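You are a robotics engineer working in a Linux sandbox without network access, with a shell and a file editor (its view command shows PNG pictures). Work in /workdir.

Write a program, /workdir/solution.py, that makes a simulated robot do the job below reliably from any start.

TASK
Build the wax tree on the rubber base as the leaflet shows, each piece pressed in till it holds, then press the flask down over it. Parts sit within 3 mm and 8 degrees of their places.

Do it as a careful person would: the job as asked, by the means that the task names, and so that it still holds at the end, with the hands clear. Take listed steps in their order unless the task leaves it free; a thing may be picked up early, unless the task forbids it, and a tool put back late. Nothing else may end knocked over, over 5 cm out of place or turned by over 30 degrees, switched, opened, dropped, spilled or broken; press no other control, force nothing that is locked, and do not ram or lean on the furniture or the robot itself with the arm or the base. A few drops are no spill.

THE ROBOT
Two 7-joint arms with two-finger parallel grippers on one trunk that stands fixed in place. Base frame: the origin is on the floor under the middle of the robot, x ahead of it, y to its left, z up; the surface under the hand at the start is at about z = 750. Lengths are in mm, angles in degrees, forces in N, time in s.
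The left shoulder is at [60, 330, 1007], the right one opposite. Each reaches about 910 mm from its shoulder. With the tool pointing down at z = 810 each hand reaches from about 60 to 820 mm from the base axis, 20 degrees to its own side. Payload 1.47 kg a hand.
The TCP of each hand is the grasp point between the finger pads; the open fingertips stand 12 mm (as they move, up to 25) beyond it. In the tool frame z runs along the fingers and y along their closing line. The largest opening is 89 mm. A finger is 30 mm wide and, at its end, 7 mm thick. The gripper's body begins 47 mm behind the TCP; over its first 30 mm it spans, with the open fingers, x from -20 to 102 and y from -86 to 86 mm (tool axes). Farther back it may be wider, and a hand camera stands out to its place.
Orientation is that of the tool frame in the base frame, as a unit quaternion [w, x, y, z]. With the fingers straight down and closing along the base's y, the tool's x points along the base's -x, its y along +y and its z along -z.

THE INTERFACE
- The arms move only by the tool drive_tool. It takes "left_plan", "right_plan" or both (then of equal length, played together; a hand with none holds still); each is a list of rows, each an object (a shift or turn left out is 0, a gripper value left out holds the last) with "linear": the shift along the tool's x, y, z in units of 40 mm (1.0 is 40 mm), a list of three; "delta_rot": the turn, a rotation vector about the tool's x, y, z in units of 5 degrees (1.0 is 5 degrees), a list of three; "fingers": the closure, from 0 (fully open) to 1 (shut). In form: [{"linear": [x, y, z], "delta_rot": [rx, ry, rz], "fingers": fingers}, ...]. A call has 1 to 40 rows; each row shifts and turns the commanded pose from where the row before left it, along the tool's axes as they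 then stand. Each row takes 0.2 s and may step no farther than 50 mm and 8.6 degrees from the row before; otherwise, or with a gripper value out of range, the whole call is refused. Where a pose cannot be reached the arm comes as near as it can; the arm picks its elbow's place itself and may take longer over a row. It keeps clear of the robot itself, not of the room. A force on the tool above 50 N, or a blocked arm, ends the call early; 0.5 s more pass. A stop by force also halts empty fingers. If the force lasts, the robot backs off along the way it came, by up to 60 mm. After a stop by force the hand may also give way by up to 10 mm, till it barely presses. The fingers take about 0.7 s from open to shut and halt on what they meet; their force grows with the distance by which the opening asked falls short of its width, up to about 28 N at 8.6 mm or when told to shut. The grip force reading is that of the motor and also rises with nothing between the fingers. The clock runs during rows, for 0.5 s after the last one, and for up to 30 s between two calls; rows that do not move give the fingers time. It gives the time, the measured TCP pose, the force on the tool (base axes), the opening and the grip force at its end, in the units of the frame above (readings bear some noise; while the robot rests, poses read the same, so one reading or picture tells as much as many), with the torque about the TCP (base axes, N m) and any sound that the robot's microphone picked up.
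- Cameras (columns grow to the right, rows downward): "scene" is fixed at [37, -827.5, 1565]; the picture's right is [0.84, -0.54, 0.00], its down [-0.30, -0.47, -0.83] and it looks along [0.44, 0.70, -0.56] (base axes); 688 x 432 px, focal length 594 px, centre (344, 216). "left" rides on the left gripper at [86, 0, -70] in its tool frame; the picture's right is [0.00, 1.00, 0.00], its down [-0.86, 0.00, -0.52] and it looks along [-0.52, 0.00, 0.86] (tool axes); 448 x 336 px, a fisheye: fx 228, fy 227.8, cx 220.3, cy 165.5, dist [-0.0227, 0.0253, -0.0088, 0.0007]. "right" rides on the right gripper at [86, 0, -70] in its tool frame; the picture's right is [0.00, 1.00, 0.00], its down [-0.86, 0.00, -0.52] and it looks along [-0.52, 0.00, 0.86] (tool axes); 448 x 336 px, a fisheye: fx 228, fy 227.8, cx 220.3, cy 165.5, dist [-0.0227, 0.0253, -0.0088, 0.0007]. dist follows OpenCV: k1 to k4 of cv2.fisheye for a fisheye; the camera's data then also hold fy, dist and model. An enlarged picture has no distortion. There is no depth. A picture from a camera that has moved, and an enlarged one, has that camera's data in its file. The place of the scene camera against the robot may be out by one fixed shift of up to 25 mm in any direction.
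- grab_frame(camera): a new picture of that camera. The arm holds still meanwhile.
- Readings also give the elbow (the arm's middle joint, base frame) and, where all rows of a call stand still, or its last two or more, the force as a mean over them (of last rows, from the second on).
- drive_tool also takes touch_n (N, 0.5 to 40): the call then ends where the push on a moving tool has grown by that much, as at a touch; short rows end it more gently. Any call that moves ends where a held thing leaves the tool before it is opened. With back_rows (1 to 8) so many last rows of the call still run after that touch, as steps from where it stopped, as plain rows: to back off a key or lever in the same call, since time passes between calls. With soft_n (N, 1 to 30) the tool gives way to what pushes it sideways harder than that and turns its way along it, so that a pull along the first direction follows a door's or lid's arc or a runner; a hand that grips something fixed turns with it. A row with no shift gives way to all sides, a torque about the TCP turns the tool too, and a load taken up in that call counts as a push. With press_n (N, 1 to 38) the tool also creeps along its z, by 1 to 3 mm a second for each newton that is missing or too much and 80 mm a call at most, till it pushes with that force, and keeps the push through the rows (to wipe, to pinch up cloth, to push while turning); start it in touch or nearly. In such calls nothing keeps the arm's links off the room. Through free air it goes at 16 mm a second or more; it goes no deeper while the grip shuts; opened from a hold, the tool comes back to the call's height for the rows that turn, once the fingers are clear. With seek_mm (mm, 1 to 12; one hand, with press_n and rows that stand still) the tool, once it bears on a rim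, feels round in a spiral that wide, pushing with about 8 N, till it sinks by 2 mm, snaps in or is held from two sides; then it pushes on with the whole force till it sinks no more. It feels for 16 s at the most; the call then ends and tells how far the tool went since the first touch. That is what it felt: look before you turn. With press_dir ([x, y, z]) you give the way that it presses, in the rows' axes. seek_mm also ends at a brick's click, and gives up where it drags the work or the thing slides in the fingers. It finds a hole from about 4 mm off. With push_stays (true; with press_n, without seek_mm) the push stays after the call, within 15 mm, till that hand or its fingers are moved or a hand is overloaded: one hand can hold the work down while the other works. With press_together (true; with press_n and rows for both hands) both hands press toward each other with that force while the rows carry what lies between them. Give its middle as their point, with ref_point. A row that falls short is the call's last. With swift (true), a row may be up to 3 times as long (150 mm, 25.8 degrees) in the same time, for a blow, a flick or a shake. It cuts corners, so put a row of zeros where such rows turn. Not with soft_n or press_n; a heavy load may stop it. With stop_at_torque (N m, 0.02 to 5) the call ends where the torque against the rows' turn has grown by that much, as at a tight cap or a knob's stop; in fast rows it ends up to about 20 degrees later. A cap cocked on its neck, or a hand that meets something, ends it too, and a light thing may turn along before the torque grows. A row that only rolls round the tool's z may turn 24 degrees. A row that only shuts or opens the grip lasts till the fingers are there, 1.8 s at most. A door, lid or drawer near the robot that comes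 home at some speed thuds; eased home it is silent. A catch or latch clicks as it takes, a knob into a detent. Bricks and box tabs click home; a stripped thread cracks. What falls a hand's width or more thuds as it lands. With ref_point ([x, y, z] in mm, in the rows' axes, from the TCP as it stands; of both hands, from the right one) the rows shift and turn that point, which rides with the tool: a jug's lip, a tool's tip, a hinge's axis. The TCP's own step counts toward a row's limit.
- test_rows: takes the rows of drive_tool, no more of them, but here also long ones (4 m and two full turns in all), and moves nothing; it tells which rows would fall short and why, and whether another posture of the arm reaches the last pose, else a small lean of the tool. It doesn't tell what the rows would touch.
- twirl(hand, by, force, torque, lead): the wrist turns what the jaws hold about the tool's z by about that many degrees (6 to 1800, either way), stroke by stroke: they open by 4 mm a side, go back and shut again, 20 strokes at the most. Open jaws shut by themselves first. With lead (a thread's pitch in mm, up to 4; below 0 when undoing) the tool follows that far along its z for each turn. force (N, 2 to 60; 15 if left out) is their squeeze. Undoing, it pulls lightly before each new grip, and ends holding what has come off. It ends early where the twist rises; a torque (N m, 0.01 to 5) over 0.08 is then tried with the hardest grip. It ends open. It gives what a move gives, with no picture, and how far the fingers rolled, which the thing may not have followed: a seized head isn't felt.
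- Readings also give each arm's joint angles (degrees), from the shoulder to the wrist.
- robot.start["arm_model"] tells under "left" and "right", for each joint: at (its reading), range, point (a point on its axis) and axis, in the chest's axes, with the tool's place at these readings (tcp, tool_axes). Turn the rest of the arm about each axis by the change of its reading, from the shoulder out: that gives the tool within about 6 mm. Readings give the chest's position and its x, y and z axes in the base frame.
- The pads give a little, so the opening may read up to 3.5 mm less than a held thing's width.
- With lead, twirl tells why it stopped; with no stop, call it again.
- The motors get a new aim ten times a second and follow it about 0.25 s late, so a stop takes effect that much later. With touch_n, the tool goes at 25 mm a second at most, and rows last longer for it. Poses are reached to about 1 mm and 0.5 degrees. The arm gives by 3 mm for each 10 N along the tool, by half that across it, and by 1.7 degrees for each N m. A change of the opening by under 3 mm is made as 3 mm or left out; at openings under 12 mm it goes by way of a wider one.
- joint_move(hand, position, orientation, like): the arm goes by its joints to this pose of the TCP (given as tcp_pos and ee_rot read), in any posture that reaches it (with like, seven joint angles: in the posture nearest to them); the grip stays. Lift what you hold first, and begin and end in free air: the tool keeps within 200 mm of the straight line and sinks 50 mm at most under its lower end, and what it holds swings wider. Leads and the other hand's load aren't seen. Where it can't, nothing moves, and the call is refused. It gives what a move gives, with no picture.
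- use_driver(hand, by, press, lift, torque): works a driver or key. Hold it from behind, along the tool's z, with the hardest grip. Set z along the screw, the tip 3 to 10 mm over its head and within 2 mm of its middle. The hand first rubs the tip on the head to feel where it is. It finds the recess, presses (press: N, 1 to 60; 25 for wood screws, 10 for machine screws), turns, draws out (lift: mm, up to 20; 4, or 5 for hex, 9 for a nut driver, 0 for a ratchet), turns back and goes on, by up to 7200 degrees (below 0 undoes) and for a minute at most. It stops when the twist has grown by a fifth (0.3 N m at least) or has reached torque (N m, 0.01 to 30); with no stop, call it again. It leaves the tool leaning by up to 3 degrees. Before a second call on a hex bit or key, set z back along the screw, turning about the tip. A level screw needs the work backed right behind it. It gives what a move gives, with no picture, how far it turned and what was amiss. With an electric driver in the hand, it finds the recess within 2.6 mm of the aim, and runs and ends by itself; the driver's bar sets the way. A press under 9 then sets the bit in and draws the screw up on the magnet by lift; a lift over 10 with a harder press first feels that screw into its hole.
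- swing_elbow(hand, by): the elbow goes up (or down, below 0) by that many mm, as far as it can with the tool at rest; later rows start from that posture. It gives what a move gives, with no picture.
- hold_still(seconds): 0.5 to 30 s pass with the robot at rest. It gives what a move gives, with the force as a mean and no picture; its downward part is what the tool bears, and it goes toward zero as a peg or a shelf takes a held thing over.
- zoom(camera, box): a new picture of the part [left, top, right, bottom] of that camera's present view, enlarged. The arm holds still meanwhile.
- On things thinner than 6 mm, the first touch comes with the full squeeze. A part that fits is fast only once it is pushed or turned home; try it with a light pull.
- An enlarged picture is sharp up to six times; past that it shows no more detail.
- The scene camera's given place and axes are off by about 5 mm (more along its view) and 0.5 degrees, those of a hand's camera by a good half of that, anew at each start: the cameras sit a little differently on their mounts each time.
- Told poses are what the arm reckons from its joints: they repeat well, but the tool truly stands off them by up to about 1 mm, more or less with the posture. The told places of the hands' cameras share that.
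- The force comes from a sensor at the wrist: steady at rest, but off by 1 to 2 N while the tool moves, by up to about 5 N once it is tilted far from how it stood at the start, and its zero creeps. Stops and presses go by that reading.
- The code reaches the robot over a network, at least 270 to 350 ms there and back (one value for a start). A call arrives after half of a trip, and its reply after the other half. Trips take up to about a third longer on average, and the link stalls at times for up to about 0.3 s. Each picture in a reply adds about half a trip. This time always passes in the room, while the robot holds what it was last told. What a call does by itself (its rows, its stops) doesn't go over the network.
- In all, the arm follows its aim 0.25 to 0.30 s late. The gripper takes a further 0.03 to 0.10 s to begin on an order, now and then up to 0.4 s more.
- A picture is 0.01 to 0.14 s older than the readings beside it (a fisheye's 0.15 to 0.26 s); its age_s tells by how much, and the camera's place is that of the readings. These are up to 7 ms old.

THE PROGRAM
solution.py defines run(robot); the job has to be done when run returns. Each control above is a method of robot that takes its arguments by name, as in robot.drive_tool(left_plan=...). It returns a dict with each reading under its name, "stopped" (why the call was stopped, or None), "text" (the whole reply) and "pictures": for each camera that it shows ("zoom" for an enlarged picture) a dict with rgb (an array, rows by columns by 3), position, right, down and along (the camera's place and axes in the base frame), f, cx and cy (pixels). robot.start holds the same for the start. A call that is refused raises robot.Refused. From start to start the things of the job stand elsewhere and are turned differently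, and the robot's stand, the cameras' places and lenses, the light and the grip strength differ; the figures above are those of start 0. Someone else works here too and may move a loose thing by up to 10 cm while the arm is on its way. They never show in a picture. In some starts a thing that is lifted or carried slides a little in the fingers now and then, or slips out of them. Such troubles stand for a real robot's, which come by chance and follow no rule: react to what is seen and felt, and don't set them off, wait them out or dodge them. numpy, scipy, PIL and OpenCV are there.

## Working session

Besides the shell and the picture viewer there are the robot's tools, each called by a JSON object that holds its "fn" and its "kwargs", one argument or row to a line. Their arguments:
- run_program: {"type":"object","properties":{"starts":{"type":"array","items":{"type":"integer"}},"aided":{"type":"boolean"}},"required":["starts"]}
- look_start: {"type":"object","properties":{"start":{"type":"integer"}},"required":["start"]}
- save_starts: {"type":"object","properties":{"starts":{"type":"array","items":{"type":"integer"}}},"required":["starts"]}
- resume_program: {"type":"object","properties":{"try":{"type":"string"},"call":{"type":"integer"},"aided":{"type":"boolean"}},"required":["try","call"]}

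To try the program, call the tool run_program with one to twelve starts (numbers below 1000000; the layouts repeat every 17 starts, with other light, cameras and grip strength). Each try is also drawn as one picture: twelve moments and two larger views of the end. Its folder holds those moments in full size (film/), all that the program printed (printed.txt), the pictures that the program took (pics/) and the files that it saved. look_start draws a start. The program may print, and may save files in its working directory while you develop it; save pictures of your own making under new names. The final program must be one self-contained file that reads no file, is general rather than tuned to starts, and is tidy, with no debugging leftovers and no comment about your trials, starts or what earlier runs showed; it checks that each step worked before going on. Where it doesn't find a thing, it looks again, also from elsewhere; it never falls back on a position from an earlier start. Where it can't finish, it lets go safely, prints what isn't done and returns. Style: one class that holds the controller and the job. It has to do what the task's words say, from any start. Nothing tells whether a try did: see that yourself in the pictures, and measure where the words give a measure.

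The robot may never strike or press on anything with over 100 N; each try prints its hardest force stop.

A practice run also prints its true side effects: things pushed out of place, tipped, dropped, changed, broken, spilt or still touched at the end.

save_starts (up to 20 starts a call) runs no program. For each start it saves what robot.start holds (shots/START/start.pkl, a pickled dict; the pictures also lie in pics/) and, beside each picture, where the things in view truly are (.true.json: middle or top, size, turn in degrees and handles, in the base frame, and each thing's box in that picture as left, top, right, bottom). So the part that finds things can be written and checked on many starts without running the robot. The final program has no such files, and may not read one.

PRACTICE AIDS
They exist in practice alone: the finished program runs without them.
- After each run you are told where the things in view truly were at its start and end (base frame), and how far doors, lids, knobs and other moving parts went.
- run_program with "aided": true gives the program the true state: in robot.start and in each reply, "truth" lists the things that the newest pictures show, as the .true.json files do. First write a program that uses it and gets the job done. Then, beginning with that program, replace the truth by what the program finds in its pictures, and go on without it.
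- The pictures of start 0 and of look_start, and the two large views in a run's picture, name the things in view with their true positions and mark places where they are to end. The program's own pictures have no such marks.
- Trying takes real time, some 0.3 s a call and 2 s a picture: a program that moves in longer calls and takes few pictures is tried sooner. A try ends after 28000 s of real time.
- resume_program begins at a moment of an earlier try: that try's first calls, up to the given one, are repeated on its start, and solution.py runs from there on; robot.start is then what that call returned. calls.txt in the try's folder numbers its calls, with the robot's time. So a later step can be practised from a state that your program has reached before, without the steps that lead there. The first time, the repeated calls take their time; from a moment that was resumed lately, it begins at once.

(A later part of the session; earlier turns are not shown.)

```bash
cd /workdir && cat src/d_grasp.py src/e1_control.py
```

```text
# ---------------------------------------------------------------- grasps

RINGS = ('band', 'signet', 'dome')
# The thickness by which a standing ring is held, and the heights on it that the fingertips may have.
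FACES = {'band': (5.4, (21, 24, 27)), 'signet': (9.9, (25, 28)), 'dome': (12.0, (24, 27))}
# A lying ring may lean to one side, and slips under a fingertip that is farther than this from the table.
LOW_SIDES = {'signet': 0.7, 'dome': 1.4}


def lowest(thing):
    return apply(thing.pose, thing.shape.points)[:, 2].min()


def stands(thing):
    return abs(thing.pose[2, 2]) > 0.7


def release_opening(width):
    return max(width + 4, LEAST_OPENING)


def room_merit(room):
    return 3 * np.sqrt(np.clip(room, 0, 4))


def grasp_record(tool, spot, width, merit, spare=7.0, rests=False):
    """A grasp: the fingers come with so much to spare, and rest on what the thing lies on or not."""
    return Record(tool=tool, spot=spot, width=width, opening=max(width + spare, LEAST_OPENING), merit=merit, rests=rests)


def low_grasps(thing, height, width, rolls, pitches, offsets, spare=7.0):
    """Grasps of a lying thing at a height on its axis, with the fingertips beside it on the table.

    At no roll the camera is over the thing's upper end; a pitch above zero takes the camera down.
    """
    found, spot = [], apply(thing.pose, height * Z)
    rise = spot[2] - lowest(thing)
    for roll, pitch, across in itertools.product(rolls, pitches, offsets):
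        forward = apply(turn(Z, roll), unit(thing.pose[:3, 2] * [1, 1, 0]))
        sine, cosine = np.sin(np.radians(pitch)), np.cos(np.radians(pitch))
        gap = FINGER_HALF_WIDTH * abs(sine) - across * sine
        if gap < min(rise - 0.8, LOW_SIDES.get(thing.kind, rise)):
            tool = grip_pose(spot, np.cross(forward, Z), -cosine * Z - sine * forward, width, (rise - gap) / cosine, across)
            merit = min(rise - gap, 3) - 0.015 * across ** 2 - 0.04 * abs(wrapped(roll, 180)) - 0.03 * abs(pitch)
            found.append(grasp_record(tool, spot, width, merit, spare, rests=True))
    return found


def top_grasps(thing, width, heights, yaws, pitches, offsets=(0,), spare=6.0):
    """Grasps of a standing thing from above, with the fingertips at one of these heights on it."""
    found = []
    for yaw, height, pitch, across in itertools.product(yaws, heights, pitches, offsets):
        axes = thing.pose @ shift((height + 6) * Z) @ turn(Z, yaw) @ turn(Y, pitch)
        tool = grip_pose(axes[:3, 3], axes[:3, 1], -axes[:3, 2], width, 6, across)
        merit = 5 - 0.1 * abs(pitch) - 0.2 * (height - heights[0]) - 0.03 * across ** 2
        found.append(grasp_record(tool, axes[:3, 3], width, merit, spare))
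    return found


def flask_grasps(thing):
    """Grasps of the flask's wall at either end: one finger inside, one outside."""
    found = []
    for end, yaw in itertools.product(thing.pose @ FLASK_ENDS, range(0, 360, 15)):
        place = end @ turn(Z, yaw) @ shift((FLASK_RADIUS - 1.8, 0, 10))
        for side, pitch in itertools.product((1, -1), (0, -15, 15, -30, 30)):
            tool = grip_pose(place[:3, 3], side * place[:3, 0], (place @ turn(X, pitch))[:3, 2], 4, 12)
            found.append(grasp_record(tool, place[:3, 3], 4, 4 - 0.1 * abs(pitch) + 2 * max(place[2, 0], abs(place[2, 2])), spare=16))
    return found


def grasps(thing):
    """The ways to take a thing so that it can be set upright."""
    if thing.kind == 'flask':
        return flask_grasps(thing)
    if thing.kind in RINGS:
        if stands(thing):
            return top_grasps(thing, *FACES[thing.kind], (90, -90), (0, -15, 15, 30), (0, -4, 4, -8, 8))
        rolls = (0, -45, 45) if thing.kind == 'band' else (0, -12, 12, -24, 24)
        return low_grasps(thing, RING_CENTRE, 2 * RING_RADIUS, rolls, (0, 3, 6, 12), (0, -4, 4, -7, 7, 10))
    if stands(thing):
        return top_grasps(thing, 12.7, (19, 22) if thing.kind == 'stem' else (22, 27), range(0, 360, 12), (0, 15, 30), spare=10)
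    if thing.kind == 'stem':
        return low_grasps(thing, 25, 12.6, (0,), (24, 28, 32, 35), (5, 7, 9, 11))
    return low_grasps(thing, 30, 12.6, (0,), (10, 20, 30), (0, 5, 9))


def rough_grasps(thing):
    """More ways to take a thing, good enough to move it to a better place."""
    if stands(thing):
        return top_grasps(thing, 20, (20,), (0, 180), (0, 15, 30, 45), (0, -6, 6)) if thing.kind in RINGS else []
    pitches, offsets = (0, 15, 28, -12, -24, -36), (0, -6, 6, -9, 9, -11)
    if thing.kind in RINGS:
        return low_grasps(thing, RING_CENTRE, 2 * RING_RADIUS, range(0, 360, 45 if thing.kind == 'band' else 15), pitches, offsets)
    return low_grasps(thing, 23 if thing.kind == 'stem' else 30, 12.6, (0, 180, -15, 15, 165, 195), pitches, offsets, spare=12)


def end_grasps(thing):
    """Grasps of the lying stem from end to end, to get it out of a tight place."""
    if stands(thing) or thing.kind != 'stem':
        return []
    return low_grasps(thing, 20, 40, (90, -90), (0, 15, 28, -15, -30), (0, -6, 6, -10, 10))


def hooks(thing):
    """Tool poses that have a corner of the shut fingers in the bore of a lying ring."""
    corner = np.array([-FINGER_HALF_WIDTH, 0, fingertip(0)])
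    centre = apply(thing.pose, RING_CENTRE * Z)
    return np.array([shift(centre) @ turn(Z, yaw) @ turn(Y, 225) @ shift(-corner) for yaw in range(0, 360, 10)])
# ---------------------------------------------------------------- the controller and the job

BUILD_ORDER = ['base', 'stem', 'red tier', *['band'] * 5, 'yellow tier', *['signet'] * 5, 'dome', 'flask']
CUPS = [apply(turn(Z, yaw), CUP_CIRCLE * X) + (CUP_HEIGHT - PEG_DEPTH) * Z for yaw in (0, 72, -72, 144, -144)]
# For each part the earlier one that bears it, and its place on that.
SEATS = [None, (0, 7.5 * Z), (0, 37.5 * Z), *((2, cup) for cup in CUPS), (2, 46.4 * Z), *((8, cup) for cup in CUPS),
         (8, (46.2 - PEG_DEPTH) * Z), (0, 6 * Z)]
# How far each kind of part goes into its seat.
DEPTHS = {'stem': 16.5, 'red tier': 10, 'yellow tier': 10, 'flask': 15, **dict.fromkeys(RINGS, PEG_DEPTH)}
# How far above its seat a part stands before it is pressed in.
LOOSE = 1.5
# How far above a seat's mouth a part is lined up with it.
HOVER = 2.5
CRUISE_HEIGHT = TABLE + 215
LOOK_HEIGHT = TABLE + 320
SURVEY_HEIGHT = TABLE + 330
# Camera places (x, y) and elevations from which the whole table shows.
SURVEY = {'right': [(620, -180, 87), (450, -180, 105)],
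          'left': [(620, 90, 87), (450, 90, 105), (450, 360, 105), (620, 360, 87)]}
SURVEY_OFFSETS = [(0, 0, 0), (45, -70, -30), (-40, 70, -30)]
# Where on the table both hands work with ease.
WORK_SPOT = (500, 100)
DOWNWARD = np.array([turn(Z, yaw) @ turn(X, 180) for yaw in range(0, 360, 45)])
ATTEMPTS = 9
TOUCH = 3.0
SEATING = 5.0
PRESSES = (16, 24, 34)
TREE_MATCH = 0.4
LEAST_EASE = 2.0
LEAST_ROOM = 0.4
LEAST_SCORE = {'black': 0.3, 'red': 0.25, 'yellow': 0.22, 'green': 0.25, 'blue': 0.1, 'pink': 0.25, 'grey': 0.3}


class WaxTreeBuilder:
    """Drives both arms, keeps track of what lies on the table, and does the job."""

    def __init__(self, robot):
        self.robot = robot
        self.hands = [Record(name=name, side=side, arm=read_arm(robot.start, name), lens=robot.start['pictures'][name], mount=np.eye(4),
                             balance=np.ones(3), calibrated=False, load=None, station=None)
                      for name, side in (('left', 1), ('right', -1))]
        self.wall = 480.0
        self.front = 620.0
        self.leaflet = None
        self.wood = np.zeros(MAP.shape[:2])
        self.things = []
        self.tree = None
        self.snags = []
        self.snapped = False
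        self.random = np.random.default_rng(0)
        self.read(robot.start)

    # ------------------------------------------------------------ moving

    def other(self, hand):
        return self.hands[hand is self.hands[0]]

    def read(self, reply):
        for hand in self.hands:
            if f'{hand.name}_tcp_pos' in reply:
                rotation = Rotation.from_quat(np.roll(reply[f'{hand.name}_ee_rot'], -1)).as_matrix()
                hand.pose = frame(rotation, reply[f'{hand.name}_tcp_pos'])
                hand.joints = np.array(reply[f'{hand.name}_joint angles'])
                hand.opening = reply[f'{hand.name}_opening']
                hand.force = np.array(reply[f'{hand.name}_contact_force'])
        self.snapped |= 'snap' in str(reply.get('heard'))
        return reply

    def drive(self, hand, rows, **options):
        return self.read(self.robot.drive_tool(**{f'{hand.name}_plan': rows}, **options))

    def glide(self, hand, *targets, step=35.0, **options):
        """Moves the tool along straight lines; tells whether it went all the way."""
        rows, pose = [], hand.pose
        for target in targets:
            change = difference(pose, target)
            count = int(max(np.linalg.norm(change[:3]) / step, np.linalg.norm(change[3:]) / 7)) + 1
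            for _ in range(count):
                along, about = (change / count).reshape(2, 3) @ pose[:3, :3]
                rows.append({'linear': (along / 40).tolist(), 'delta_rot': (about / 5).tolist()})
                pose = nudged(pose, change / count)
        rows.append({'linear': [0, 0, 0]})
        return not any(self.drive(hand, rows[first:first + 40], **options)['stopped'] for first in range(0, len(rows), 40))

    def set_opening(self, hand, opening):
        self.drive(hand, [{'fingers': float(np.clip(1 - opening / FULL_OPENING, 0, 1))}])

    def extremes(self, hand, pose):
        """The outermost points of the hand and its load at a tool pose."""
        points = hand_corners(pose[None], hand.opening)[0]
        return np.vstack([points, apply(pose @ hand.load.grip, hand.load.shape.points)]) if hand.load else points

    def gate(self, hand, pose):
        """A pose in free air over the given one, drawn in from the leaflet, the wall and the end of the reach."""
        outward = (pose[:3, 3] - 250 * pose[:3, 2] - hand.arm.points[0]) * [1, 1, 0]
        spot = pose[:3, 3] - unit(outward) * max(np.linalg.norm(outward) - 560, 0)
        spot[2] += max(CRUISE_HEIGHT - self.extremes(hand, pose)[:, 2].min(), 0)
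        return frame(pose[:3, :3], np.minimum(spot, [self.front, self.wall - 140, np.inf]))

    def swing(self, hand, target, joints, splits=3):
        """Goes by the joints to a pose in free air; by halves where the way would dip, stray or is refused."""
        like = solve_arm(hand.arm, target[None], [joints])[0][0]
        path = np.linspace(hand.joints, like, 11)
        tools = arm_chain(hand.arm, path)[2]
        points = np.vstack([self.extremes(hand, tool) for tool in tools])
        if not splits or (points[:, 2].min() > CRUISE_HEIGHT - 30 and np.all(points[:, :2] < [self.front + 110, self.wall - 20])):
            quaternion = np.roll(Rotation.from_matrix(target[:3, :3]).as_quat(), 1)
            try:
                return not self.read(self.robot.joint_move(hand=hand.name, position=target[:3, 3].tolist(),
                                                           orientation=quaternion.tolist(), like=like.tolist()))['stopped']
            except self.robot.Refused:
                if not splits:
                    return False
        return self.swing(hand, self.gate(hand, tools[5]), path[5], splits - 1) and self.swing(hand, target, like, splits - 1)

    def cruise(self, hand, target, joints=None):
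        """Goes up and across to the gate of a pose, in the posture that leads down to those joint angles."""
        if joints is None:
            joints = postures(hand.arm, target[None], self.wall)[0][0]
        leave, hand.station = self.gate(hand, hand.pose), None
        risen = np.abs(difference(hand.pose, leave)).max() < 5 or self.glide(hand, between(hand.pose, leave), leave)
        return risen and self.swing(hand, self.gate(hand, target), joints)

    def come_down(self, hand, target):
        return self.glide(hand, between(target, hand.pose), target)

    def travel(self, hand, target, joints=None):
        return self.cruise(hand, target, joints) and self.come_down(hand, target)

    def lower(self, hand, distance, step=0.7, force=TOUCH):
        """Lowers the hand gently by that far at the most; tells whether it touched something."""
        count = int(np.clip(np.ceil(distance / step), 1, 38))
        rows = [{'linear': (-hand.pose[2, :3] * distance / count / 40).tolist()}] * count
        return bool(self.drive(hand, rows, touch_n=force)['stopped'])

    def park(self, hand):
        if hand.station != 'parked' and self.travel(hand, shift((330, hand.side * 370, CRUISE_HEIGHT + 60)) @ turn(X, 180)):
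            hand.station = 'parked'

    # ------------------------------------------------------------ looking

    def look(self, hand, spot, size):
        """An enlarged picture, so many mm wide, round a spot."""
        lens = hand.lens
        local = apply(inverse(hand.pose @ CAMERA), spot)
        outward = np.radians(angle_between(local, Z)) * local[:2] / (np.linalg.norm(local[:2]) + 1e-9)
        half = np.clip(lens['f'] * np.arctan(size / 2 / np.linalg.norm(local)), 28, 160)
        middle = np.clip([lens['cx'], lens['cy']] + lens['f'] * outward, half, lens['rgb'].shape[1::-1] - half)
        box = np.int32(np.r_[middle - half, middle + half]).tolist()
        picture = self.robot.zoom(camera=hand.name, box=box)['pictures']['zoom']
        axes = Rotation.from_matrix(np.c_[picture['right'], picture['down'], picture['along']]).as_matrix()
        told = frame(axes, picture['position'])
        view = make_view(picture, told @ hand.mount, hand.balance)
        view.tool = hand.pose = told @ inverse(CAMERA)
        screen_off(view, hand_screens(view.tool, hand.opening, 6) + hand_screens(self.other(hand).pose, self.other(hand).opening))
        return view
```

```bash
cd /workdir && cat src/e2_map.py src/e3_plan.py
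```

```text
    def calibrate(self, hand):
        """Balances the camera's colours on the table, and finds its place on the hand from the fingertips."""
        view = self.look(hand, apply(hand.pose @ CAMERA, 300 * Z), 600)
        spots = at_height(view, pixel_grid(view), TABLE)
        red, blue = np.median(view.hue[(np.abs(spots[..., 0] - 580) < 90) & view.free], axis=0)
        hand.balance = hand.balance / 3 / np.array([red, 1 - red - blue, blue])
        self.set_opening(hand, 20)
        view = self.look(hand, apply(hand.pose, 12 * Z), 70)
        view.screens, view.doubt, told = [], 3.0, view.pose
        fit([body([(finger_shape(hand.opening), np.eye(4))], view.tool, 0)], [view], (4, 3, 2, 1.2, 0.7, 0.5))
        hand.mount = hand.mount @ inverse(told) @ view.pose
        hand.calibrated = True

    def leaflet_screens(self):
        return [] if self.leaflet is None else [(self.leaflet @ turn(Y, LEAFLET_LEAN), *LEAFLET_BOX)]

    def fixed_screens(self):
        """The leaflet and the tree: what shows there is no loose part."""
        standing = [(shape, self.tree.pose @ pose) for shape, pose in self.tree.parts[1:]] if self.tree else []
        standing += [(thing.shape, thing.pose) for thing in self.things if thing.seat]
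        return self.leaflet_screens() + [(pose, shape.points.min(axis=0) - 4, shape.points.max(axis=0) + 4) for shape, pose in standing]

    def sightings(self, view, flask):
        """The loose things that a view shows."""
        screen_off(view, self.fixed_screens())
        wanted = self.wanted()
        colours = {SHAPES[kind].colour for kind in wanted if kind in RESTING}
        seen = [recognise(view, colour, patch) for colour in sorted(colours) for patch in patches(view, colour)]
        seen += [find_flask(view)] if flask else []
        seen += [find_base(view)] if 'base' in wanted else []
        return [thing for thing in seen if thing.kind in wanted and thing.score > LEAST_SCORE[thing.shape.colour]]

    def wanted(self):
        """The kinds of the parts that are still loose."""
        return BUILD_ORDER[len(self.tree.parts) if self.tree else 0:]

    def sweep(self, offset):
        """Pictures of the whole table."""
        views = []
        for hand in self.hands[::-1]:
            self.park(self.other(hand))
            for x, y, elevation in SURVEY[hand.name]:
                eye = np.minimum(np.add((x, y, SURVEY_HEIGHT), offset), [np.inf, self.wall - 120, np.inf])
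                self.travel(hand, gaze_pose(eye, 0, elevation))
                if not hand.calibrated:
                    self.calibrate(hand)
                self.set_opening(hand, FULL_OPENING)
                views.append(self.look(hand, apply(hand.pose @ CAMERA, 300 * Z), 600))
        return views

    def survey(self):
        """Makes the map anew, and looks again from elsewhere while a part is missing from it."""
        views, seen, seated = [], [], [thing for thing in self.things if thing.seat]
        for offset in SURVEY_OFFSETS:
            latest = self.sweep(offset)
            views += latest
            self.leaflet = find_leaflet(views)
            if self.leaflet is not None:
                self.front = apply(self.leaflet, [(0, -LEAFLET_WIDTH / 2, 0), (0, LEAFLET_WIDTH / 2, 0)])[:, 0].min() - 50
            seen += [thing for view in latest for thing in self.sightings(view, flask=True)]
            self.wall = find_wall(views)
            wood, shown = np.sum([wood_in(view) for view in views], axis=0)
            self.wood = wood / np.maximum(shown, 1)
            self.things = list(seated)
            for thing in sorted(seen, key=lambda thing: -thing.score):
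                alike = [other for other in self.things if other.shape.colour == thing.shape.colour]
                if (sum(other.kind == thing.kind for other in alike) < self.wanted().count(thing.kind)
                        and all(np.linalg.norm((middle(other) - middle(thing))[:2]) > 22 for other in alike)):
                    self.things.append(thing)
            if len(self.things) == len(self.wanted()):
                return

    def refresh(self, view, flask):
        """Renews the part of the map that a view shows."""
        def shown(thing, margin):
            pixels = project(view, apply(thing.pose, thing.shape.skin[::10]))[0]
            return in_picture(view, pixels, margin).all() and sample(np.float32(view.free), pixels).mean() > 0.7

        def outdated(thing):
            if thing.kind == 'flask' or thing.seat:
                return flask and not thing.seat
            return shown(thing, 25) or any(other.shape.colour == thing.shape.colour
                                           and np.linalg.norm(middle(other) - middle(thing)) < 20 for other in seen)

        seen = [thing for thing in self.sightings(view, flask) if shown(thing, 0)]
        self.things = seen + [thing for thing in self.things if not outdated(thing)]
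        wood, cells = wood_in(view)
        self.wood[cells] = wood[cells]
        for thing in seen:
            self.settle(thing, view)

    def settle(self, thing, view):
        """Slides a thing along the line of sight till it rests on the table or a board, where it nearly does."""
        cell = np.int32(np.clip(np.round((middle(thing) - MAP[0, 0])[:2] / MAP_CELL), 0, np.array(MAP.shape[:2]) - 1))
        on_board = board_cells(self.wood)[tuple(cell)]
        rests = TABLE + (5 if thing.kind == 'band' and thing.pose[2, 2] > 0.7 else BOARD_HEIGHT) * on_board
        if 'tier' in thing.kind:
            rests = TABLE + BOARD_HEIGHT * (lowest(thing) > TABLE + BOARD_HEIGHT / 2)
            if abs(rests - lowest(thing)) > 5 or 5 < angle_between(thing.pose[:3, 2], Z) < 45:
                return
        ray = middle(thing) - view.pose[:3, 3]
        thing.pose = shift(ray * (rests - lowest(thing)) / ray[2]) @ thing.pose

    def best_lookout(self, hand, tools, merit):
        """Of these poses for looking, the best that is in reach and clear of everything, with its joint angles."""
        other = self.other(hand)
        joints, comfort = postures(hand.arm, tools, self.wall)
        (own, radii), (others, _) = arm_balls(hand.arm, joints), arm_balls(other.arm, other.joints[None])
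        apart = (np.linalg.norm(own[:, :, None] - others, axis=3) - radii[:, None] - radii).min(axis=(1, 2))
        merit = merit + np.minimum(comfort, 15) + 0.1 * np.minimum(apart, 70) - 0.02 * np.abs(joints - hand.joints).max(axis=1)
        merit[(comfort < 0) | (apart < 20) | (self.room(tools, FULL_OPENING, self.obstacles(), 30) < 25)] = -np.inf
        return (tools[merit.argmax()], joints[merit.argmax()]) if np.isfinite(merit.max()) else None

    def go_and_look(self, hand, tools, merit):
        lookout = self.best_lookout(hand, tools, merit)
        if not (lookout and self.travel(hand, *lookout)):
            return False
        if not hand.load and hand.opening < FULL_OPENING - 5:
            self.set_opening(hand, FULL_OPENING)
        return True

    def overlook(self, hand, spot, aside=0):
        """Takes the hand's camera to a place over a spot, at least so far aside; tells whether it could."""
        eyes = [(np.array([*spot[:2], LOOK_HEIGHT]) - apply(turn(Z, azimuth), away * X), azimuth)
                for away in (0, 60, 130, 200) if away >= aside for azimuth in range(0, 360, 30)]
        tools = np.array([gaze_pose(eye, azimuth, 90 - angle_between(spot - eye, -Z)) for eye, azimuth in eyes])
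        return self.go_and_look(hand, tools, -0.05 * np.linalg.norm([eye - spot for eye, _ in eyes], axis=1))

    def watch(self, hand, tool):
        """Takes the other hand's camera to where it will see the lower end of this hand's load, with the tool there."""
        spot, things = apply(tool @ hand.load.grip, 4 * Z), cKDTree(self.obstacles())
        own_sight, tools, merit = unit(spot - (tool @ CAMERA)[:3, 3]), [], []
        for azimuth, elevation in itertools.product(range(0, 360, 15), (22, 32, 42)):
            way = (turn(Z, azimuth) @ turn(Y, elevation))[:3, 0]
            ray = spot - np.arange(4, 200, 3)[:, None] * way
            gap = min(things.query(ray)[0].min(), clearance(tool[None], hand.opening, ray)[0], 6)
            across = np.linalg.norm(np.cross(way, own_sight))
            if gap < 2.5 or across < 0.5:
                continue
            for distance, (aside, steeper) in itertools.product((240, 310, 390), ((0, 0), (0, 15), (-28, 8), (28, 8))):
                tools.append(gaze_pose(spot - distance * way, azimuth + aside + 180, 180 - elevation - steeper))
                merit.append(2 * gap + 20 * across - 0.04 * distance - 0.2 * elevation - 0.1 * abs(aside))
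        if tools and self.go_and_look(self.other(hand), np.array(tools), np.array(merit)):
            self.other(hand).station = 'watching'

    def obstacles(self, without=None):
        """Points all over what stands on the table."""
        clouds = [apply(thing.pose, thing.shape.skin) for thing in self.things if thing is not without]
        boards = board_cells(self.wood)
        rims = boards & ~(cv2.erode(np.uint8(boards), np.ones((3, 3))) > 0)
        clouds += [MAP[boards]] + [MAP[rims] - depth * Z for depth in (4, 8, 12)]
        if self.tree:
            clouds += [apply(self.tree.pose @ pose, shape.skin) for shape, pose in self.tree.parts]
        return np.vstack(clouds)

    def room(self, tools, opening, points, most=6.0):
        """For each tool pose the least distance from the hand to the points, the table, the leaflet and the wall."""
        corners = hand_corners(tools, opening, first=3)
        least = np.minimum(corners[..., 2] - TABLE - 3, self.wall - 15 - corners[..., 1]).min(axis=1)
        if self.leaflet is not None:
            face = apply(inverse(self.leaflet @ turn(Y, LEAFLET_LEAN)), hand_corners(tools, opening))
            least = np.minimum(least, np.max([-10 - face[..., 0], np.abs(face[..., 1]) - LEAFLET_WIDTH / 2 - 60], axis=0).min(axis=1))
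        near = np.linalg.norm(points - tools[:, :3, 3].mean(axis=0), axis=1) < 330 + np.ptp(tools[:, :3, 3], axis=0).max()
        free = least > 0
        least[free] = np.minimum(least[free], clearance(tools[free], opening, points[near], most))
        return least

    # ------------------------------------------------------------ planning

    def plan(self, thing, goals, choose=grasps):
        """The best hand and grasp to take a thing from where it lies to one of the goal poses; None if there is none."""
        ways = choose(thing)
        if not (ways and len(goals)):
            return None
        tools = np.array([way.tool for way in ways])
        others, own = self.obstacles(without=thing), apply(thing.pose, thing.shape.skin)
        room = self.swept_room([tools @ shift(-back * Z) for back in (0, 15, 35)], ways[0].opening, np.vstack([others, own]))
        usable = np.flatnonzero((room > LEAST_ROOM) & (clearance(tools, ways[0].width + 2, own) > 0))
        options = []
        for hand in self.hands if len(usable) else []:
            taking, comfort = self.working_postures(hand, tools[usable])
            merit = np.array([ways[index].merit for index in usable]) + room_merit(room[usable])
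            merit += self.random.uniform(0, min(1.5 * self.snags_at(thing), 4), len(merit))
            option = self.placing(hand, thing.kind, inverse(thing.pose) @ tools[usable], ways[0].width, goals, others, merit, comfort)
            if option:
                options.append(Record(**vars(option), grasp=ways[usable[option.index]], choose=choose,
                                      taking=taking[option.index], room=room[usable[option.index]]))
        return max(options, key=lambda option: option.merit + 1.5 * option.hand.side, default=None)

    def snags_at(self, thing):
        """How many moves have failed where the thing is; the more, the more the next plan is left to chance."""
        return sum(np.linalg.norm(middle(thing) - spot) < 25 for spot in self.snags)

    def placing(self, hand, kind, holds, width, goals, points, merit=(0,), comfort=(90,)):
        """The best of the ways to bring a part, with the tool at one of these holds on it, to one of the goals."""
        hold, goal = (index.ravel() for index in np.indices((len(holds), len(goals))))
        places = goals[goal] @ holds[hold]
        fitting = (places[:, 2, 2] < 0.05) & (places[:, 2, 0] > -0.55) & (np.take(comfort, hold) >= LEAST_EASE)
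        hold, goal, places = hold[fitting], goal[fitting], places[fitting]
        if not len(places):
            return None
        room = self.swept_room([places, shift(12 * Z) @ places, places @ shift(-15 * Z)], release_opening(width), points)
        merit = np.take(merit, hold) + room_merit(room)
        ranked = np.flatnonzero(room > LEAST_ROOM)
        ranked = ranked[np.argsort(-merit[ranked], kind='stable')]
        for batch in (ranked[first:first + 120] for first in range(0, len(ranked), 120)):
            joints, easy = self.working_postures(hand, places[batch], 170 if kind == 'flask' else 70)
            easy = np.minimum(easy, np.take(comfort, hold[batch]))
            total = np.where(easy >= LEAST_EASE, merit[batch] + 0.3 * np.minimum(easy, 15), -np.inf)
            if np.isfinite(total.max()):
                best = batch[total.argmax()]
                return Record(hand=hand, index=hold[best], goal=goals[goal[best]], putting=joints[total.argmax()],
                              merit=total.max(), there=room[best], comfort=easy[total.argmax()])
        return None

    def swept_room(self, stages, opening, points):
        """The least room that each tool pose has over the stages of its way."""
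        least = np.full(len(stages[0]), np.inf)
        for tools in stages:
            free = least > 0
            if free.any():
                least[free] = np.minimum(least[free], self.room(tools[free], opening, points))
        return least

    def working_postures(self, hand, tools, rise=70):
        """Postures for these poses, and their ease there and a little higher up."""
        joints, comfort = postures(hand.arm, tools, self.wall)
        higher, reached = solve_arm(hand.arm, shift(rise * Z) @ tools, joints, 12)
        return joints, np.minimum(comfort, np.where(reached, ease(hand.arm, higher, self.wall), -1000))

    def ease_of_taking(self, tools, opening, points):
        """For each tool pose how easily one of the hands gets there."""
        comfort = np.max([self.working_postures(hand, tools)[1] for hand in self.hands], axis=0)
        return np.minimum(comfort, 10 * self.room(tools, opening, points))

    def ease_from_above(self, spot, yaws):
        """For each yaw how easily a hand comes down on a spot with its fingers closing along that yaw."""
        pitches = np.array([0, 15, 30] * 2)
        tools = np.array([shift(spot) @ turn(Z, yaw + side) @ turn(Y, pitch) @ turn(Y, 180)
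                          for yaw in yaws for side, pitch in zip([90] * 3 + [-90] * 3, pitches)])
        comfort = np.max([self.working_postures(hand, tools)[1] + 2 * hand.side for hand in self.hands], axis=0)
        comfort = np.minimum(comfort, self.room(tools, 20, np.zeros((1, 3)), 30))
        return (np.minimum(comfort, 15).reshape(len(yaws), -1) - 0.1 * pitches).max(axis=1)

    def best_heading(self):
        """The heading of the tree that is nearest to the leaflet's and has all its cups within easy reach."""
        yaws = np.arange(-90, 90, 10)
        comfort = np.min([self.ease_from_above(apply(self.tree.pose, cup + 135 * Z), yaws) for cup in CUPS], axis=0)
        return yaws[np.argmax(comfort - 0.03 * np.abs(yaws))]

    def seat(self, number):
        """The pose, on the base, of the part of that number."""
        bearer, place = SEATS[number]
        return self.tree.parts[bearer][1] @ shift(place)

    def seats(self, number, period):
        """The poses of a part in the seat of that number, turned by each multiple of the period."""
        return np.array([self.tree.pose @ self.seat(number) @ turn(Z, yaw) for yaw in range(0, 360, period)])

    def rests(self, kind, number, least_room):
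        """The poses in which a part may be left loosely in a seat, to be taken again from above with that much room."""
        goals = shift((8 if kind == 'stem' else 3) * Z) @ self.seats(number, 15)
        if kind not in RINGS:
            return goals
        ways = top_grasps(thing_at(kind, shift(LOOSE * Z), 0), *FACES[kind], (90,), (0,), (0, -4, 4, -8, 8))
        tools = self.seats(number, 15)[:, None] @ np.array([way.tool for way in ways])
        room = self.room(tools.reshape(-1, 4, 4), ways[0].opening, self.obstacles()).reshape(len(goals), -1)
        home = np.where(goals[:, :3, 0] @ goals[0, :3, 0] > 0, 0, len(goals) // 2)
        comfort = self.ease_from_above(goals[0, :3, 3] + 45 * Z, [heading(goal[:3, 0]) for goal in goals])
        return goals[(comfort >= min(comfort.max() - 2, 8)) & (np.minimum(room, room[home]).max(axis=1) > least_room)]

    def routes(self, thing):
        """The moves that bring a thing on, the best first: their aim, seat, grasps and goal poses."""
        kind, number = thing.kind, len(self.tree.parts)
        if stands(thing):
            homes = self.seats(number, max(thing.shape.period, 15))
            if thing.seat == number:
                yield 'home', number, grasps, homes[[np.argmax(homes[:, :3, 0] @ thing.pose[:3, 0])]]
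            yield 'home', number, grasps, homes
        if thing.seat:
            return
        spares = [later for later in range(len(SEATS) - 1, number, -1) if SEATS[later][0] == SEATS[number][0] and kind in RINGS]
        seats = [number] * (kind != 'flask') + [later for later in spares if BUILD_ORDER[later] in RINGS]
        for least_room, seat in itertools.product((1.2, LEAST_ROOM) if kind in RINGS else (0,), seats):
            for choose in [grasps] + [rough_grasps] * bool(stands(thing)):
                yield 'seat', seat, choose, self.rests(kind, seat, least_room)
        if not (kind in RINGS and stands(thing)):
            for choose in (grasps, rough_grasps, end_grasps):
                yield 'table', None, choose, self.free_places(thing)

    def route(self, thing):
        """The plan for a thing's next move; None if it has none."""
        for aim, seat, choose, goals in self.routes(thing):
            plan = self.plan(thing, goals, choose)
            if plan:
                return Record(**vars(plan), aim=aim, seat=seat, goals=goals)
        return self.plan_drag(thing) if thing.kind in RINGS and not stands(thing) else None

    def plan_drag(self, ring):
        """The best hand, hook and way to drag a lying ring to where there is more room; None if there is none."""
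        tools, points = hooks(ring), self.obstacles(without=ring)
        ways = np.array([apply(turn(Z, yaw), length * X) for yaw in range(0, 360, 15) for length in (40, 70, 100, 140, 180)])
        paths = apply(ring.pose, RING_CENTRE * Z) + ways[:, None] * np.linspace(0, 1, 25)[:, None]
        gaps = self.gaps(paths, points)
        clear = (gaps.min(axis=1) > min(gaps[0, 0] - 1, 20)) & (paths[:, -1, 0] > min(self.near_edge(), paths[0, 0, 0]))
        ways, ends = ways[clear], paths[clear, -1]
        merit = [np.mean(self.ease_of_taking(shift(end + 20 * Z) @ DOWNWARD, 28, points) > LEAST_EASE)
                 - np.linalg.norm(end[:2] - WORK_SPOT) / 500 - np.linalg.norm(way) / 1000 for way, end in zip(ways, ends)]
        for way in ways[np.argsort(merit)[::-1]]:
            room = self.swept_room([shift(part * way + rise * Z) @ tools for part in np.linspace(0, 1, 5) for rise in (0, 30)], 0, points)
            options = []
            for hand in self.hands:
                joints, comfort = self.working_postures(hand, tools)
                comfort = np.minimum(comfort, self.working_postures(hand, shift(way) @ tools)[1])
                options += [Record(aim='drag', hand=hand, tool=tools[index], way=way, taking=joints[index],
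                                   merit=room_merit(room[index]) + 0.3 * min(comfort[index], 15))
                            for index in np.flatnonzero((room > -1) & (comfort >= LEAST_EASE))]
            if options:
                return max(options, key=lambda option: option.merit)
        return None

    def near_edge(self):
        """The least x at which the table is sure to bear a thing."""
        return max(MAP[board_cells(self.wood)][:, 0].min(initial=520) + 30, 380)

    def gaps(self, spots, points):
        """How far spots on the table are from the points and from the leaflet's foot."""
        if self.leaflet is not None:
            points = np.vstack([points, apply(self.leaflet, np.linspace(-Y, Y, 200) * LEAFLET_WIDTH / 2)])
        return cKDTree(points[:, :2]).query(spots[..., :2])[0]

    def free_places(self, thing):
        """Poses of a thing as it lies, or of the flask on end, on clear spots of the table where it is easy to take."""
        points = self.obstacles(without=thing)
        spots = np.array([(x, y, TABLE) for x in np.arange(self.near_edge(), min(660, self.front), 20) for y in range(-200, 330, 20)])
        merit = np.minimum(self.gaps(spots, points), 85) - 0.05 * np.linalg.norm(spots[:, :2] - WORK_SPOT, axis=1)
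        merit[np.linalg.norm((spots - middle(thing))[:, :2], axis=1) < 30] -= 25
        poses = FLASK_ENDS if thing.kind == 'flask' else [shift([*-middle(thing)[:2], -lowest(thing)]) @ thing.pose]
        goals = []
        for _ in range(3):
            spot = spots[merit.argmax()]
            merit[np.linalg.norm(spots - spot, axis=1) < 70] = -np.inf
            goals += [shift(spot) @ turn(Z, yaw) @ pose for yaw in range(0, 360, 30) for pose in poses]
        goals = np.array(goals)
        if thing.kind == 'flask' or stands(thing):
            return goals
        grasp = max(grasps(thing), key=lambda grasp: grasp.merit - 5 * grasp.tool[2, 0])
        comfort = self.ease_of_taking(goals @ inverse(thing.pose) @ grasp.tool, grasp.opening, points)
        return goals[comfort >= min(comfort.max(), 10)]
```

```bash
cd /workdir && cat src/e4_handle.py src/e5_job.py
```

```text
    # ------------------------------------------------------------ watching the work

    def held_body(self, hand, doubt, slide=(0, 0, 0)):
        """The hand's load, as a body that may have slid or swung between the pads by so much."""
        load = hand.load
        centre = hand.pose @ shift(load.spot + slide)
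        return body([(load.shape, shift(-load.spot) @ load.sure_grip)], centre, doubt * load.play, centre[:3, :3])

    def holds(self, hand):
        return hand.load is not None and hand.opening > hand.load.width / 2

    def note_grip(self, hand, held, views):
        """Notes the load's fitted pose, after a wider search if that fits badly; tells whether the load was found.

        One view tells distance poorly, so later fits start from what two views or a clear slide have shown.
        """
        if not self.holds(hand):
            return False
        if held.match < 0.55:
            guesses = [self.held_body(hand, 4, (x, 0, z)) for x in (-7, 0, 7) for z in (-16, -8, 0, 8)]
            for guess in guesses:
                fit([guess, body(self.tree.parts, self.tree.pose, 0)], views, narrowing(8))
            held = max([held, *guesses], key=lambda guess: guess.match + 0.08 * (guess is held))
        if held.match < 0.35:
            return False
        load = hand.load
        load.grip = inverse(hand.pose) @ held.pose @ held.parts[0][1]
        if len(views) > 1 or np.abs(difference(load.sure_grip, load.grip) / [2, 2, 2, 3, 3, 3]).max() > 1:
            load.sure_grip = load.grip
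        return True

    def examine(self, hand):
        """Finds how the load sits between the fingers; tells whether it is still there."""
        load = hand.load
        view = self.look(hand, apply(hand.pose @ load.grip, load.shape.middle), 3 * load.shape.middle[2] + 10)
        held = self.held_body(hand, 1)
        fit([held], [view], narrowing(4))
        return self.note_grip(hand, held, [view])

    def fit_tree(self, views, doubt, others=()):
        """Fits the tree, which may have slid by so much, along with other bodies; tells whether it is there."""
        tree = self.tree
        before = tree.pose
        tree.pose, tree.doubt = upright(before, [*before[:2, 3], TABLE]), np.array([doubt, doubt, 0.3, 0.1, 0.1, doubt])
        seated = [thing for thing in self.things if thing.seat]
        for thing in seated:
            thing.doubt = np.array([doubt, doubt, 0.5, 3, 3, 8])
        fit([tree, *seated, *others], views, narrowing(3 * doubt))
        for thing in seated:
            thing.pose = upright(thing.pose, apply(tree.pose @ self.seat(thing.seat), LOOSE * Z))
        return tree.match > TREE_MATCH

    def sight_up(self, hand, size, doubt):
        """Fits the load and the tree in this hand's picture and the watching hand's; tells whether both are there."""
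        spot, watcher = (hand.pose @ hand.load.grip)[:3, 3], self.other(hand)
        views = [self.look(hand, spot, size)]
        if watcher.station == 'watching':
            views.append(self.look(watcher, spot, size))
            views[1].doubt = 3
            fit([body(self.tree.parts, self.tree.pose, 0)], views[1:], narrowing(8))
        held = self.held_body(hand, 1.5)
        there = self.fit_tree(views, doubt, [held])
        views[-1].doubt = 0
        return there and self.note_grip(hand, held, views)

    def tree_stays(self, hand):
        """Whether the tree is still in its place, as far as the loaded hand's camera can tell."""
        view = self.look(hand, apply(self.tree.pose, 50 * Z), 200)
        return self.fit_tree([view], 4, [self.held_body(hand, 0)]) or self.tree.count < 80

    def search_tree(self, hands):
        """Looks from above for the tree, which may have been moved and turned; tells whether it was found."""
        before = self.tree.pose
        for hand, offset in itertools.product(hands, SURVEY_OFFSETS):
            spot = before[:3, 3] + np.multiply(offset, [1, 1, 0])
            self.park(self.other(hand))
            if not self.overlook(hand, spot):
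                continue
            view = self.look(hand, spot, 420)
            screen_off(view, self.leaflet_screens())
            found = upright(before, find_base(view).pose[:3, 3])
            guesses = [body(self.tree.parts, found @ turn(Z, yaw), (3, 3, 0.3, 0.1, 0.1, 6)) for yaw in range(-180, 180, 12)]
            for guess in guesses:
                fit([guess], [view], (5, 3, 2))
            best = max(guesses, key=lambda guess: guess.match - 3e-4 * abs(difference(before, guess.pose)[5]))
            if best.match > 0.5:
                for thing in self.things:
                    thing.pose = best.pose @ inverse(before) @ thing.pose if thing.seat else thing.pose
                self.tree.pose = best.pose
                return self.fit_tree([self.look(hand, apply(best.pose, 50 * Z), 200)], 2)
        return False

    def sight_thing(self, hand, thing, doubt):
        """Fits a thing afresh in a close picture; tells whether it still is about where it was."""
        before, view = thing.pose, self.look(hand, middle(thing), 3 * thing.shape.middle[2] + 20 + 40 * bool(thing.seat))
        if thing.seat:
            return self.fit_tree([view], doubt) and thing.match > 0.4
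        thing.doubt = doubt * np.array([1, 1, 2, 3, 3, 3])
        fit([thing], [view], narrowing(4 * doubt))
        self.settle(thing, view)
        return thing.match > 0.5 and np.abs(difference(before, thing.pose)).max() < 15

    # ------------------------------------------------------------ handling

    def pick(self, thing, plan):
        """Shuts the fingers on a thing as planned; tells whether they hold it."""
        hand, grasp = plan.hand, plan.grasp
        self.park(self.other(hand))
        if not self.cruise(hand, grasp.tool @ shift(-45 * Z), plan.taking):
            return False
        self.set_opening(hand, grasp.opening)
        if not self.come_down(hand, grasp.tool @ shift(-45 * Z)):
            return False
        for back, doubt in ((15, 2), (2 * grasp.rests, 0.7)):
            if not self.sight_thing(hand, thing, doubt):
                return False
            grasp = min(plan.choose(thing), key=lambda other: np.abs(difference(grasp.tool, other.tool)).sum())
            self.glide(hand, grasp.tool @ shift(-back * Z), step=4, touch_n=TOUCH)
            if apply(inverse(grasp.tool), hand.pose[:3, 3])[2] < -back - 2:
                self.glide(hand, hand.pose @ shift(-30 * Z), step=8)
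                return False
        if grasp.rests:
            self.lower(hand, 5, step=0.5)
        spot = apply(inverse(hand.pose), grasp.spot) * [1, 0, 1]
        grip = shift(spot - apply(inverse(grasp.tool), grasp.spot)) @ inverse(grasp.tool) @ thing.pose
        self.set_opening(hand, 0)
        play = np.array([1, 0.1, 1, 0.3, 3, 0.3] if thing.kind in RINGS and grasp.width < 15 else [1, 0.3, 1, 3, 3, 3])
        hand.load = Record(kind=thing.kind, shape=thing.shape, width=grasp.width, spot=spot, grip=grip, play=play,
                           first_grip=grip, sure_grip=grip, source=thing.pose)
        self.things = [other for other in self.things if other is not thing]
        return self.holds(hand)

    def lift(self, hand):
        """Lifts the load clear and sees how it sits; tells whether it came along."""
        return self.glide(hand, shift(25 * Z) @ hand.pose, step=5) and self.examine(hand)

    def twist(self, hand, goal):
        """Turns a load that stands in its seat to the goal's yaw; tells whether there was room for that."""
        now = hand.pose @ hand.load.grip
        axis, yaw = shift(now[:3, 3]), wrapped(heading(goal[:3, 0]) - heading(now[:3, 0]))
        tools = np.array([axis @ turn(Z, part) @ inverse(axis) @ hand.pose for part in np.linspace(0, yaw, int(abs(yaw) / 6.5) + 2)[1:]])
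        joints, reached = solve_arm(hand.arm, tools, [hand.joints] * len(tools))
        return (reached.all() and ease(hand.arm, joints, self.wall).min() > 0
                and self.room(tools, hand.opening, self.obstacles()).min() > 0 and self.glide(hand, *tools))

    def insert(self, hand, number, goal, joints):
        """Brings the load into a seat, as far as the goal or as it goes without force; tells whether it is in."""
        load, place = hand.load, inverse(self.tree.pose) @ goal
        depth = self.seat(number)[2, 3] + DEPTHS[load.kind] - place[2, 3]

        def over(height):
            return shift((depth + height) * Z) @ self.tree.pose @ place @ inverse(load.grip)

        def fits():
            return (np.linalg.norm(difference(hand.pose, over(0))[3:]) < 12
                    and self.room(over(-6)[None], release_opening(load.width), self.obstacles())[0] > -1)

        heights = ([155, 100, 45, 6] if load.kind == 'flask' else [20, 6]) + [HOVER] * 4
        if not (self.cruise(hand, over(heights[0]), joints) and self.tree_stays(hand) and self.come_down(hand, over(heights[0]))):
            return False
        self.watch(hand, over(HOVER))
        for above, below in zip(heights, heights[1:]):
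            if not (self.sight_up(hand, 80 + 2 * above + 80 * (load.kind == 'flask'), 2 if above > 6 else 1) and fits()):
                return False
            miss = difference(hand.pose @ load.grip, over(above) @ load.grip)
            if not self.glide(hand, over(above), over(below), step=5, touch_n=TOUCH):
                return False
            if above == HOVER and np.abs(miss[:2]).max() < 0.5 and abs(miss[2]) < 1.5:
                break
        self.lower(hand, HOVER + depth, force=SEATING)
        return self.snapped or self.sight_up(hand, 90 + 80 * (load.kind == 'flask'), 1.7) and self.sits(hand, number)

    def sits(self, hand, number):
        """Whether the load's lower end is well down in the seat of that number."""
        offset = (inverse(self.tree.pose @ self.seat(number)) @ hand.pose @ hand.load.grip)[:3, 3]
        return np.hypot(*offset[:2]) < 3 and -3 < offset[2] < DEPTHS[hand.load.kind] - 3

    def push(self, hand, force):
        """Pushes the load straight down with that force; tells whether it has snapped home."""
        self.drive(hand, [{}] * 10, press_n=force, press_dir=(-hand.pose[2, :3]).tolist())
        return self.snapped

    def press(self, hand):
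        """Pushes the load ever harder till it snaps home, unless it gives way; tells whether it is home."""
        top = hand.pose[2, 3]
        return self.snapped or any(self.push(hand, force) for force in PRESSES if hand.pose[2, 3] > top - DEPTHS[hand.load.kind] - 3)

    def release(self, hand):
        """Opens the fingers a little and draws them back."""
        self.set_opening(hand, release_opening(hand.load.width))
        hand.load = None
        self.glide(hand, hand.pose @ shift(-30 * Z), step=8)

    def drag(self, ring, plan):
        """Hooks a lying ring and drags it over the table; tells whether the hand went the whole way."""
        hand = plan.hand
        self.park(self.other(hand))
        if not self.cruise(hand, plan.tool, plan.taking):
            return False
        self.set_opening(hand, 0)
        if not self.come_down(hand, shift(25 * Z) @ plan.tool):
            return False
        self.lower(hand, 27, step=1)
        dragged = self.glide(hand, shift(plan.way + 0.3 * Z) @ hand.pose, step=5, touch_n=2 * SEATING)
        self.glide(hand, shift(30 * Z) @ hand.pose, step=5)
        ring.pose = shift((hand.pose - plan.tool)[:3, 3] * [1, 1, 0]) @ ring.pose
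        return dragged

    def set_down(self, hand, goal, joints):
        """Puts the load on the table; tells whether it got there."""
        load = hand.load

        def over(height):
            tool = goal @ inverse(load.grip)
            return shift((TABLE + height - self.extremes(hand, tool)[:, 2].min()) * Z) @ tool

        if not self.travel(hand, over(25), joints):
            return False
        if self.examine(hand) and np.linalg.norm(difference(hand.pose, over(25))[3:]) < 20:
            self.glide(hand, over(25), over(8), step=5, touch_n=TOUCH)
        self.lower(hand, 35)
        self.things.append(thing_at(load.kind, hand.pose @ load.grip, 1))
        self.release(hand)
        return True

    def recover(self, hand):
        """Frees the hand after a move that failed; what it still holds is put on the table."""
        load = hand.load
        if self.holds(hand):
            goals = self.free_places(thing_at(load.kind, load.source, 1))
            for grip in (load.grip, load.first_grip):
                way = self.placing(hand, load.kind, inverse(grip)[None], load.width, goals, self.obstacles())
                if way and self.set_down(hand, way.goal @ inverse(grip) @ load.grip, way.putting):
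                    return
            if self.set_down(hand, load.source @ inverse(load.first_grip) @ load.grip, None):
                return
        if load:
            self.things.append(thing_at(load.kind, laid(load.kind, hand.pose[:3, 3], 0, 90), 1))
            self.release(hand)

    # ------------------------------------------------------------ the job

    def locate(self, kind):
        """A loose thing of that kind, freshly seen from close by; None if it isn't where the map has it."""
        thing = min((thing for thing in self.things if thing.kind == kind),
                    key=lambda thing: (not thing.seat, self.snags_at(thing), np.linalg.norm(middle(thing)[:2] - WORK_SPOT)))
        if thing.seat:
            return thing
        spot, known = middle(thing), self.things
        for hand in self.hands[::1 if spot[1] > -80 else -1]:
            self.park(self.other(hand))
            if self.overlook(hand, spot, aside=130 * (kind == 'flask')):
                for size in (420,) if kind == 'flask' else (190, 420):
                    self.refresh(self.look(hand, spot, size), flask=kind == 'flask')
                    seen = [other for other in self.things if other.kind == kind and not any(other is old for old in known)]
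                    if seen:
                        return min(seen, key=lambda other: np.linalg.norm(middle(other) - spot))
                break
        self.things = [other for other in self.things if other is not thing]
        return None

    def carry(self, hand, plan):
        """Lifts the load and brings it to a goal of the plan; tells whether it got there."""
        places = inverse(self.tree.pose) @ np.array([plan.goal, *plan.goals])
        for _ in range(4):
            if not self.lift(hand):
                return False
            if self.tree.match <= TREE_MATCH and plan.aim != 'table' and not self.search_tree([self.other(hand), hand]):
                return False
            self.park(self.other(hand))
            load, goals = hand.load, self.tree.pose @ places
            way = self.placing(hand, load.kind, inverse(load.sure_grip)[None], load.width, goals, self.obstacles())
            if not way and np.abs(difference(load.first_grip, load.grip)).max() > 5:
                return False
            goal, joints = (way.goal, way.putting) if way else (goals[0], plan.putting)
            if plan.aim == 'table':
                return self.set_down(hand, goal, joints)
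            if self.insert(hand, plan.seat, goal, joints):
                return True
        self.lift(hand)
        return False

    def move(self, thing, plan):
        """Carries out one move of a thing; tells whether that went as planned."""
        hand, number = plan.hand, len(self.tree.parts)
        if plan.aim == 'drag':
            return self.drag(thing, plan)
        if not (self.pick(thing, plan) and (thing.seat == number and self.twist(hand, plan.goal) or self.carry(hand, plan))):
            return False
        if plan.aim == 'table':
            return True
        snapped = plan.aim == 'home' and self.press(hand)
        pose = upright(hand.pose @ hand.load.grip, apply(self.tree.pose @ self.seat(plan.seat), LOOSE * Z))
        self.release(hand)
        part = thing_at(thing.kind, pose, 1)
        part.seat, part.parts = plan.seat, [(sunk(part.shape, DEPTHS[part.kind] * ('tier' not in part.kind)), np.eye(4))]
        self.things.append(part)
        there = self.sight_thing(hand, part, 1)
        if snapped or not there:
            self.things.pop()
        if snapped:
            yaw = heading(part.pose[:3, 0]) - heading(self.tree.pose[:3, 0])
            self.tree.parts.append((part.parts[0][0], upright(turn(Z, wrapped(yaw, part.shape.period)), self.seat(number)[:3, 3])))
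        return snapped or there and plan.aim == 'seat'

    def start_tree(self, base):
        self.things = [thing for thing in self.things if thing is not base]
        self.tree = body([(SHAPES['base'], np.eye(4))], shift([*base.pose[:2, 3], TABLE]), 1)
        self.tree.pose, self.tree.match = self.tree.pose @ turn(Z, self.best_heading()), base.match

    def add_part(self):
        """Puts the next part in its place; tells whether it is home."""
        left, kind, self.snapped = len(self.wanted()), self.wanted()[0], False
        for _ in range(ATTEMPTS):
            if not any(thing.kind == kind for thing in self.things):
                self.survey()
                continue
            thing = self.locate(kind)
            if thing and kind == 'base':
                self.start_tree(thing)
            elif thing:
                plan = self.route(thing)
                if not (plan and self.move(thing, plan)):
                    self.snags.append(middle(thing))
                    if plan:
                        self.recover(plan.hand)
            if len(self.wanted()) < left:
                return True
        return False

    def build(self):
        """Does the job as far as it can be done, and leaves the hands empty and clear."""
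        while self.wanted() and self.add_part():
            pass
        for hand in self.hands:
            self.park(hand)
        if self.wanted():
            print('Not done; still to be put in:', ', '.join(self.wanted()))
        else:
            print('The tree is built and the flask is pressed down over it.')


def run(robot):
    WaxTreeBuilder(robot).build()
```

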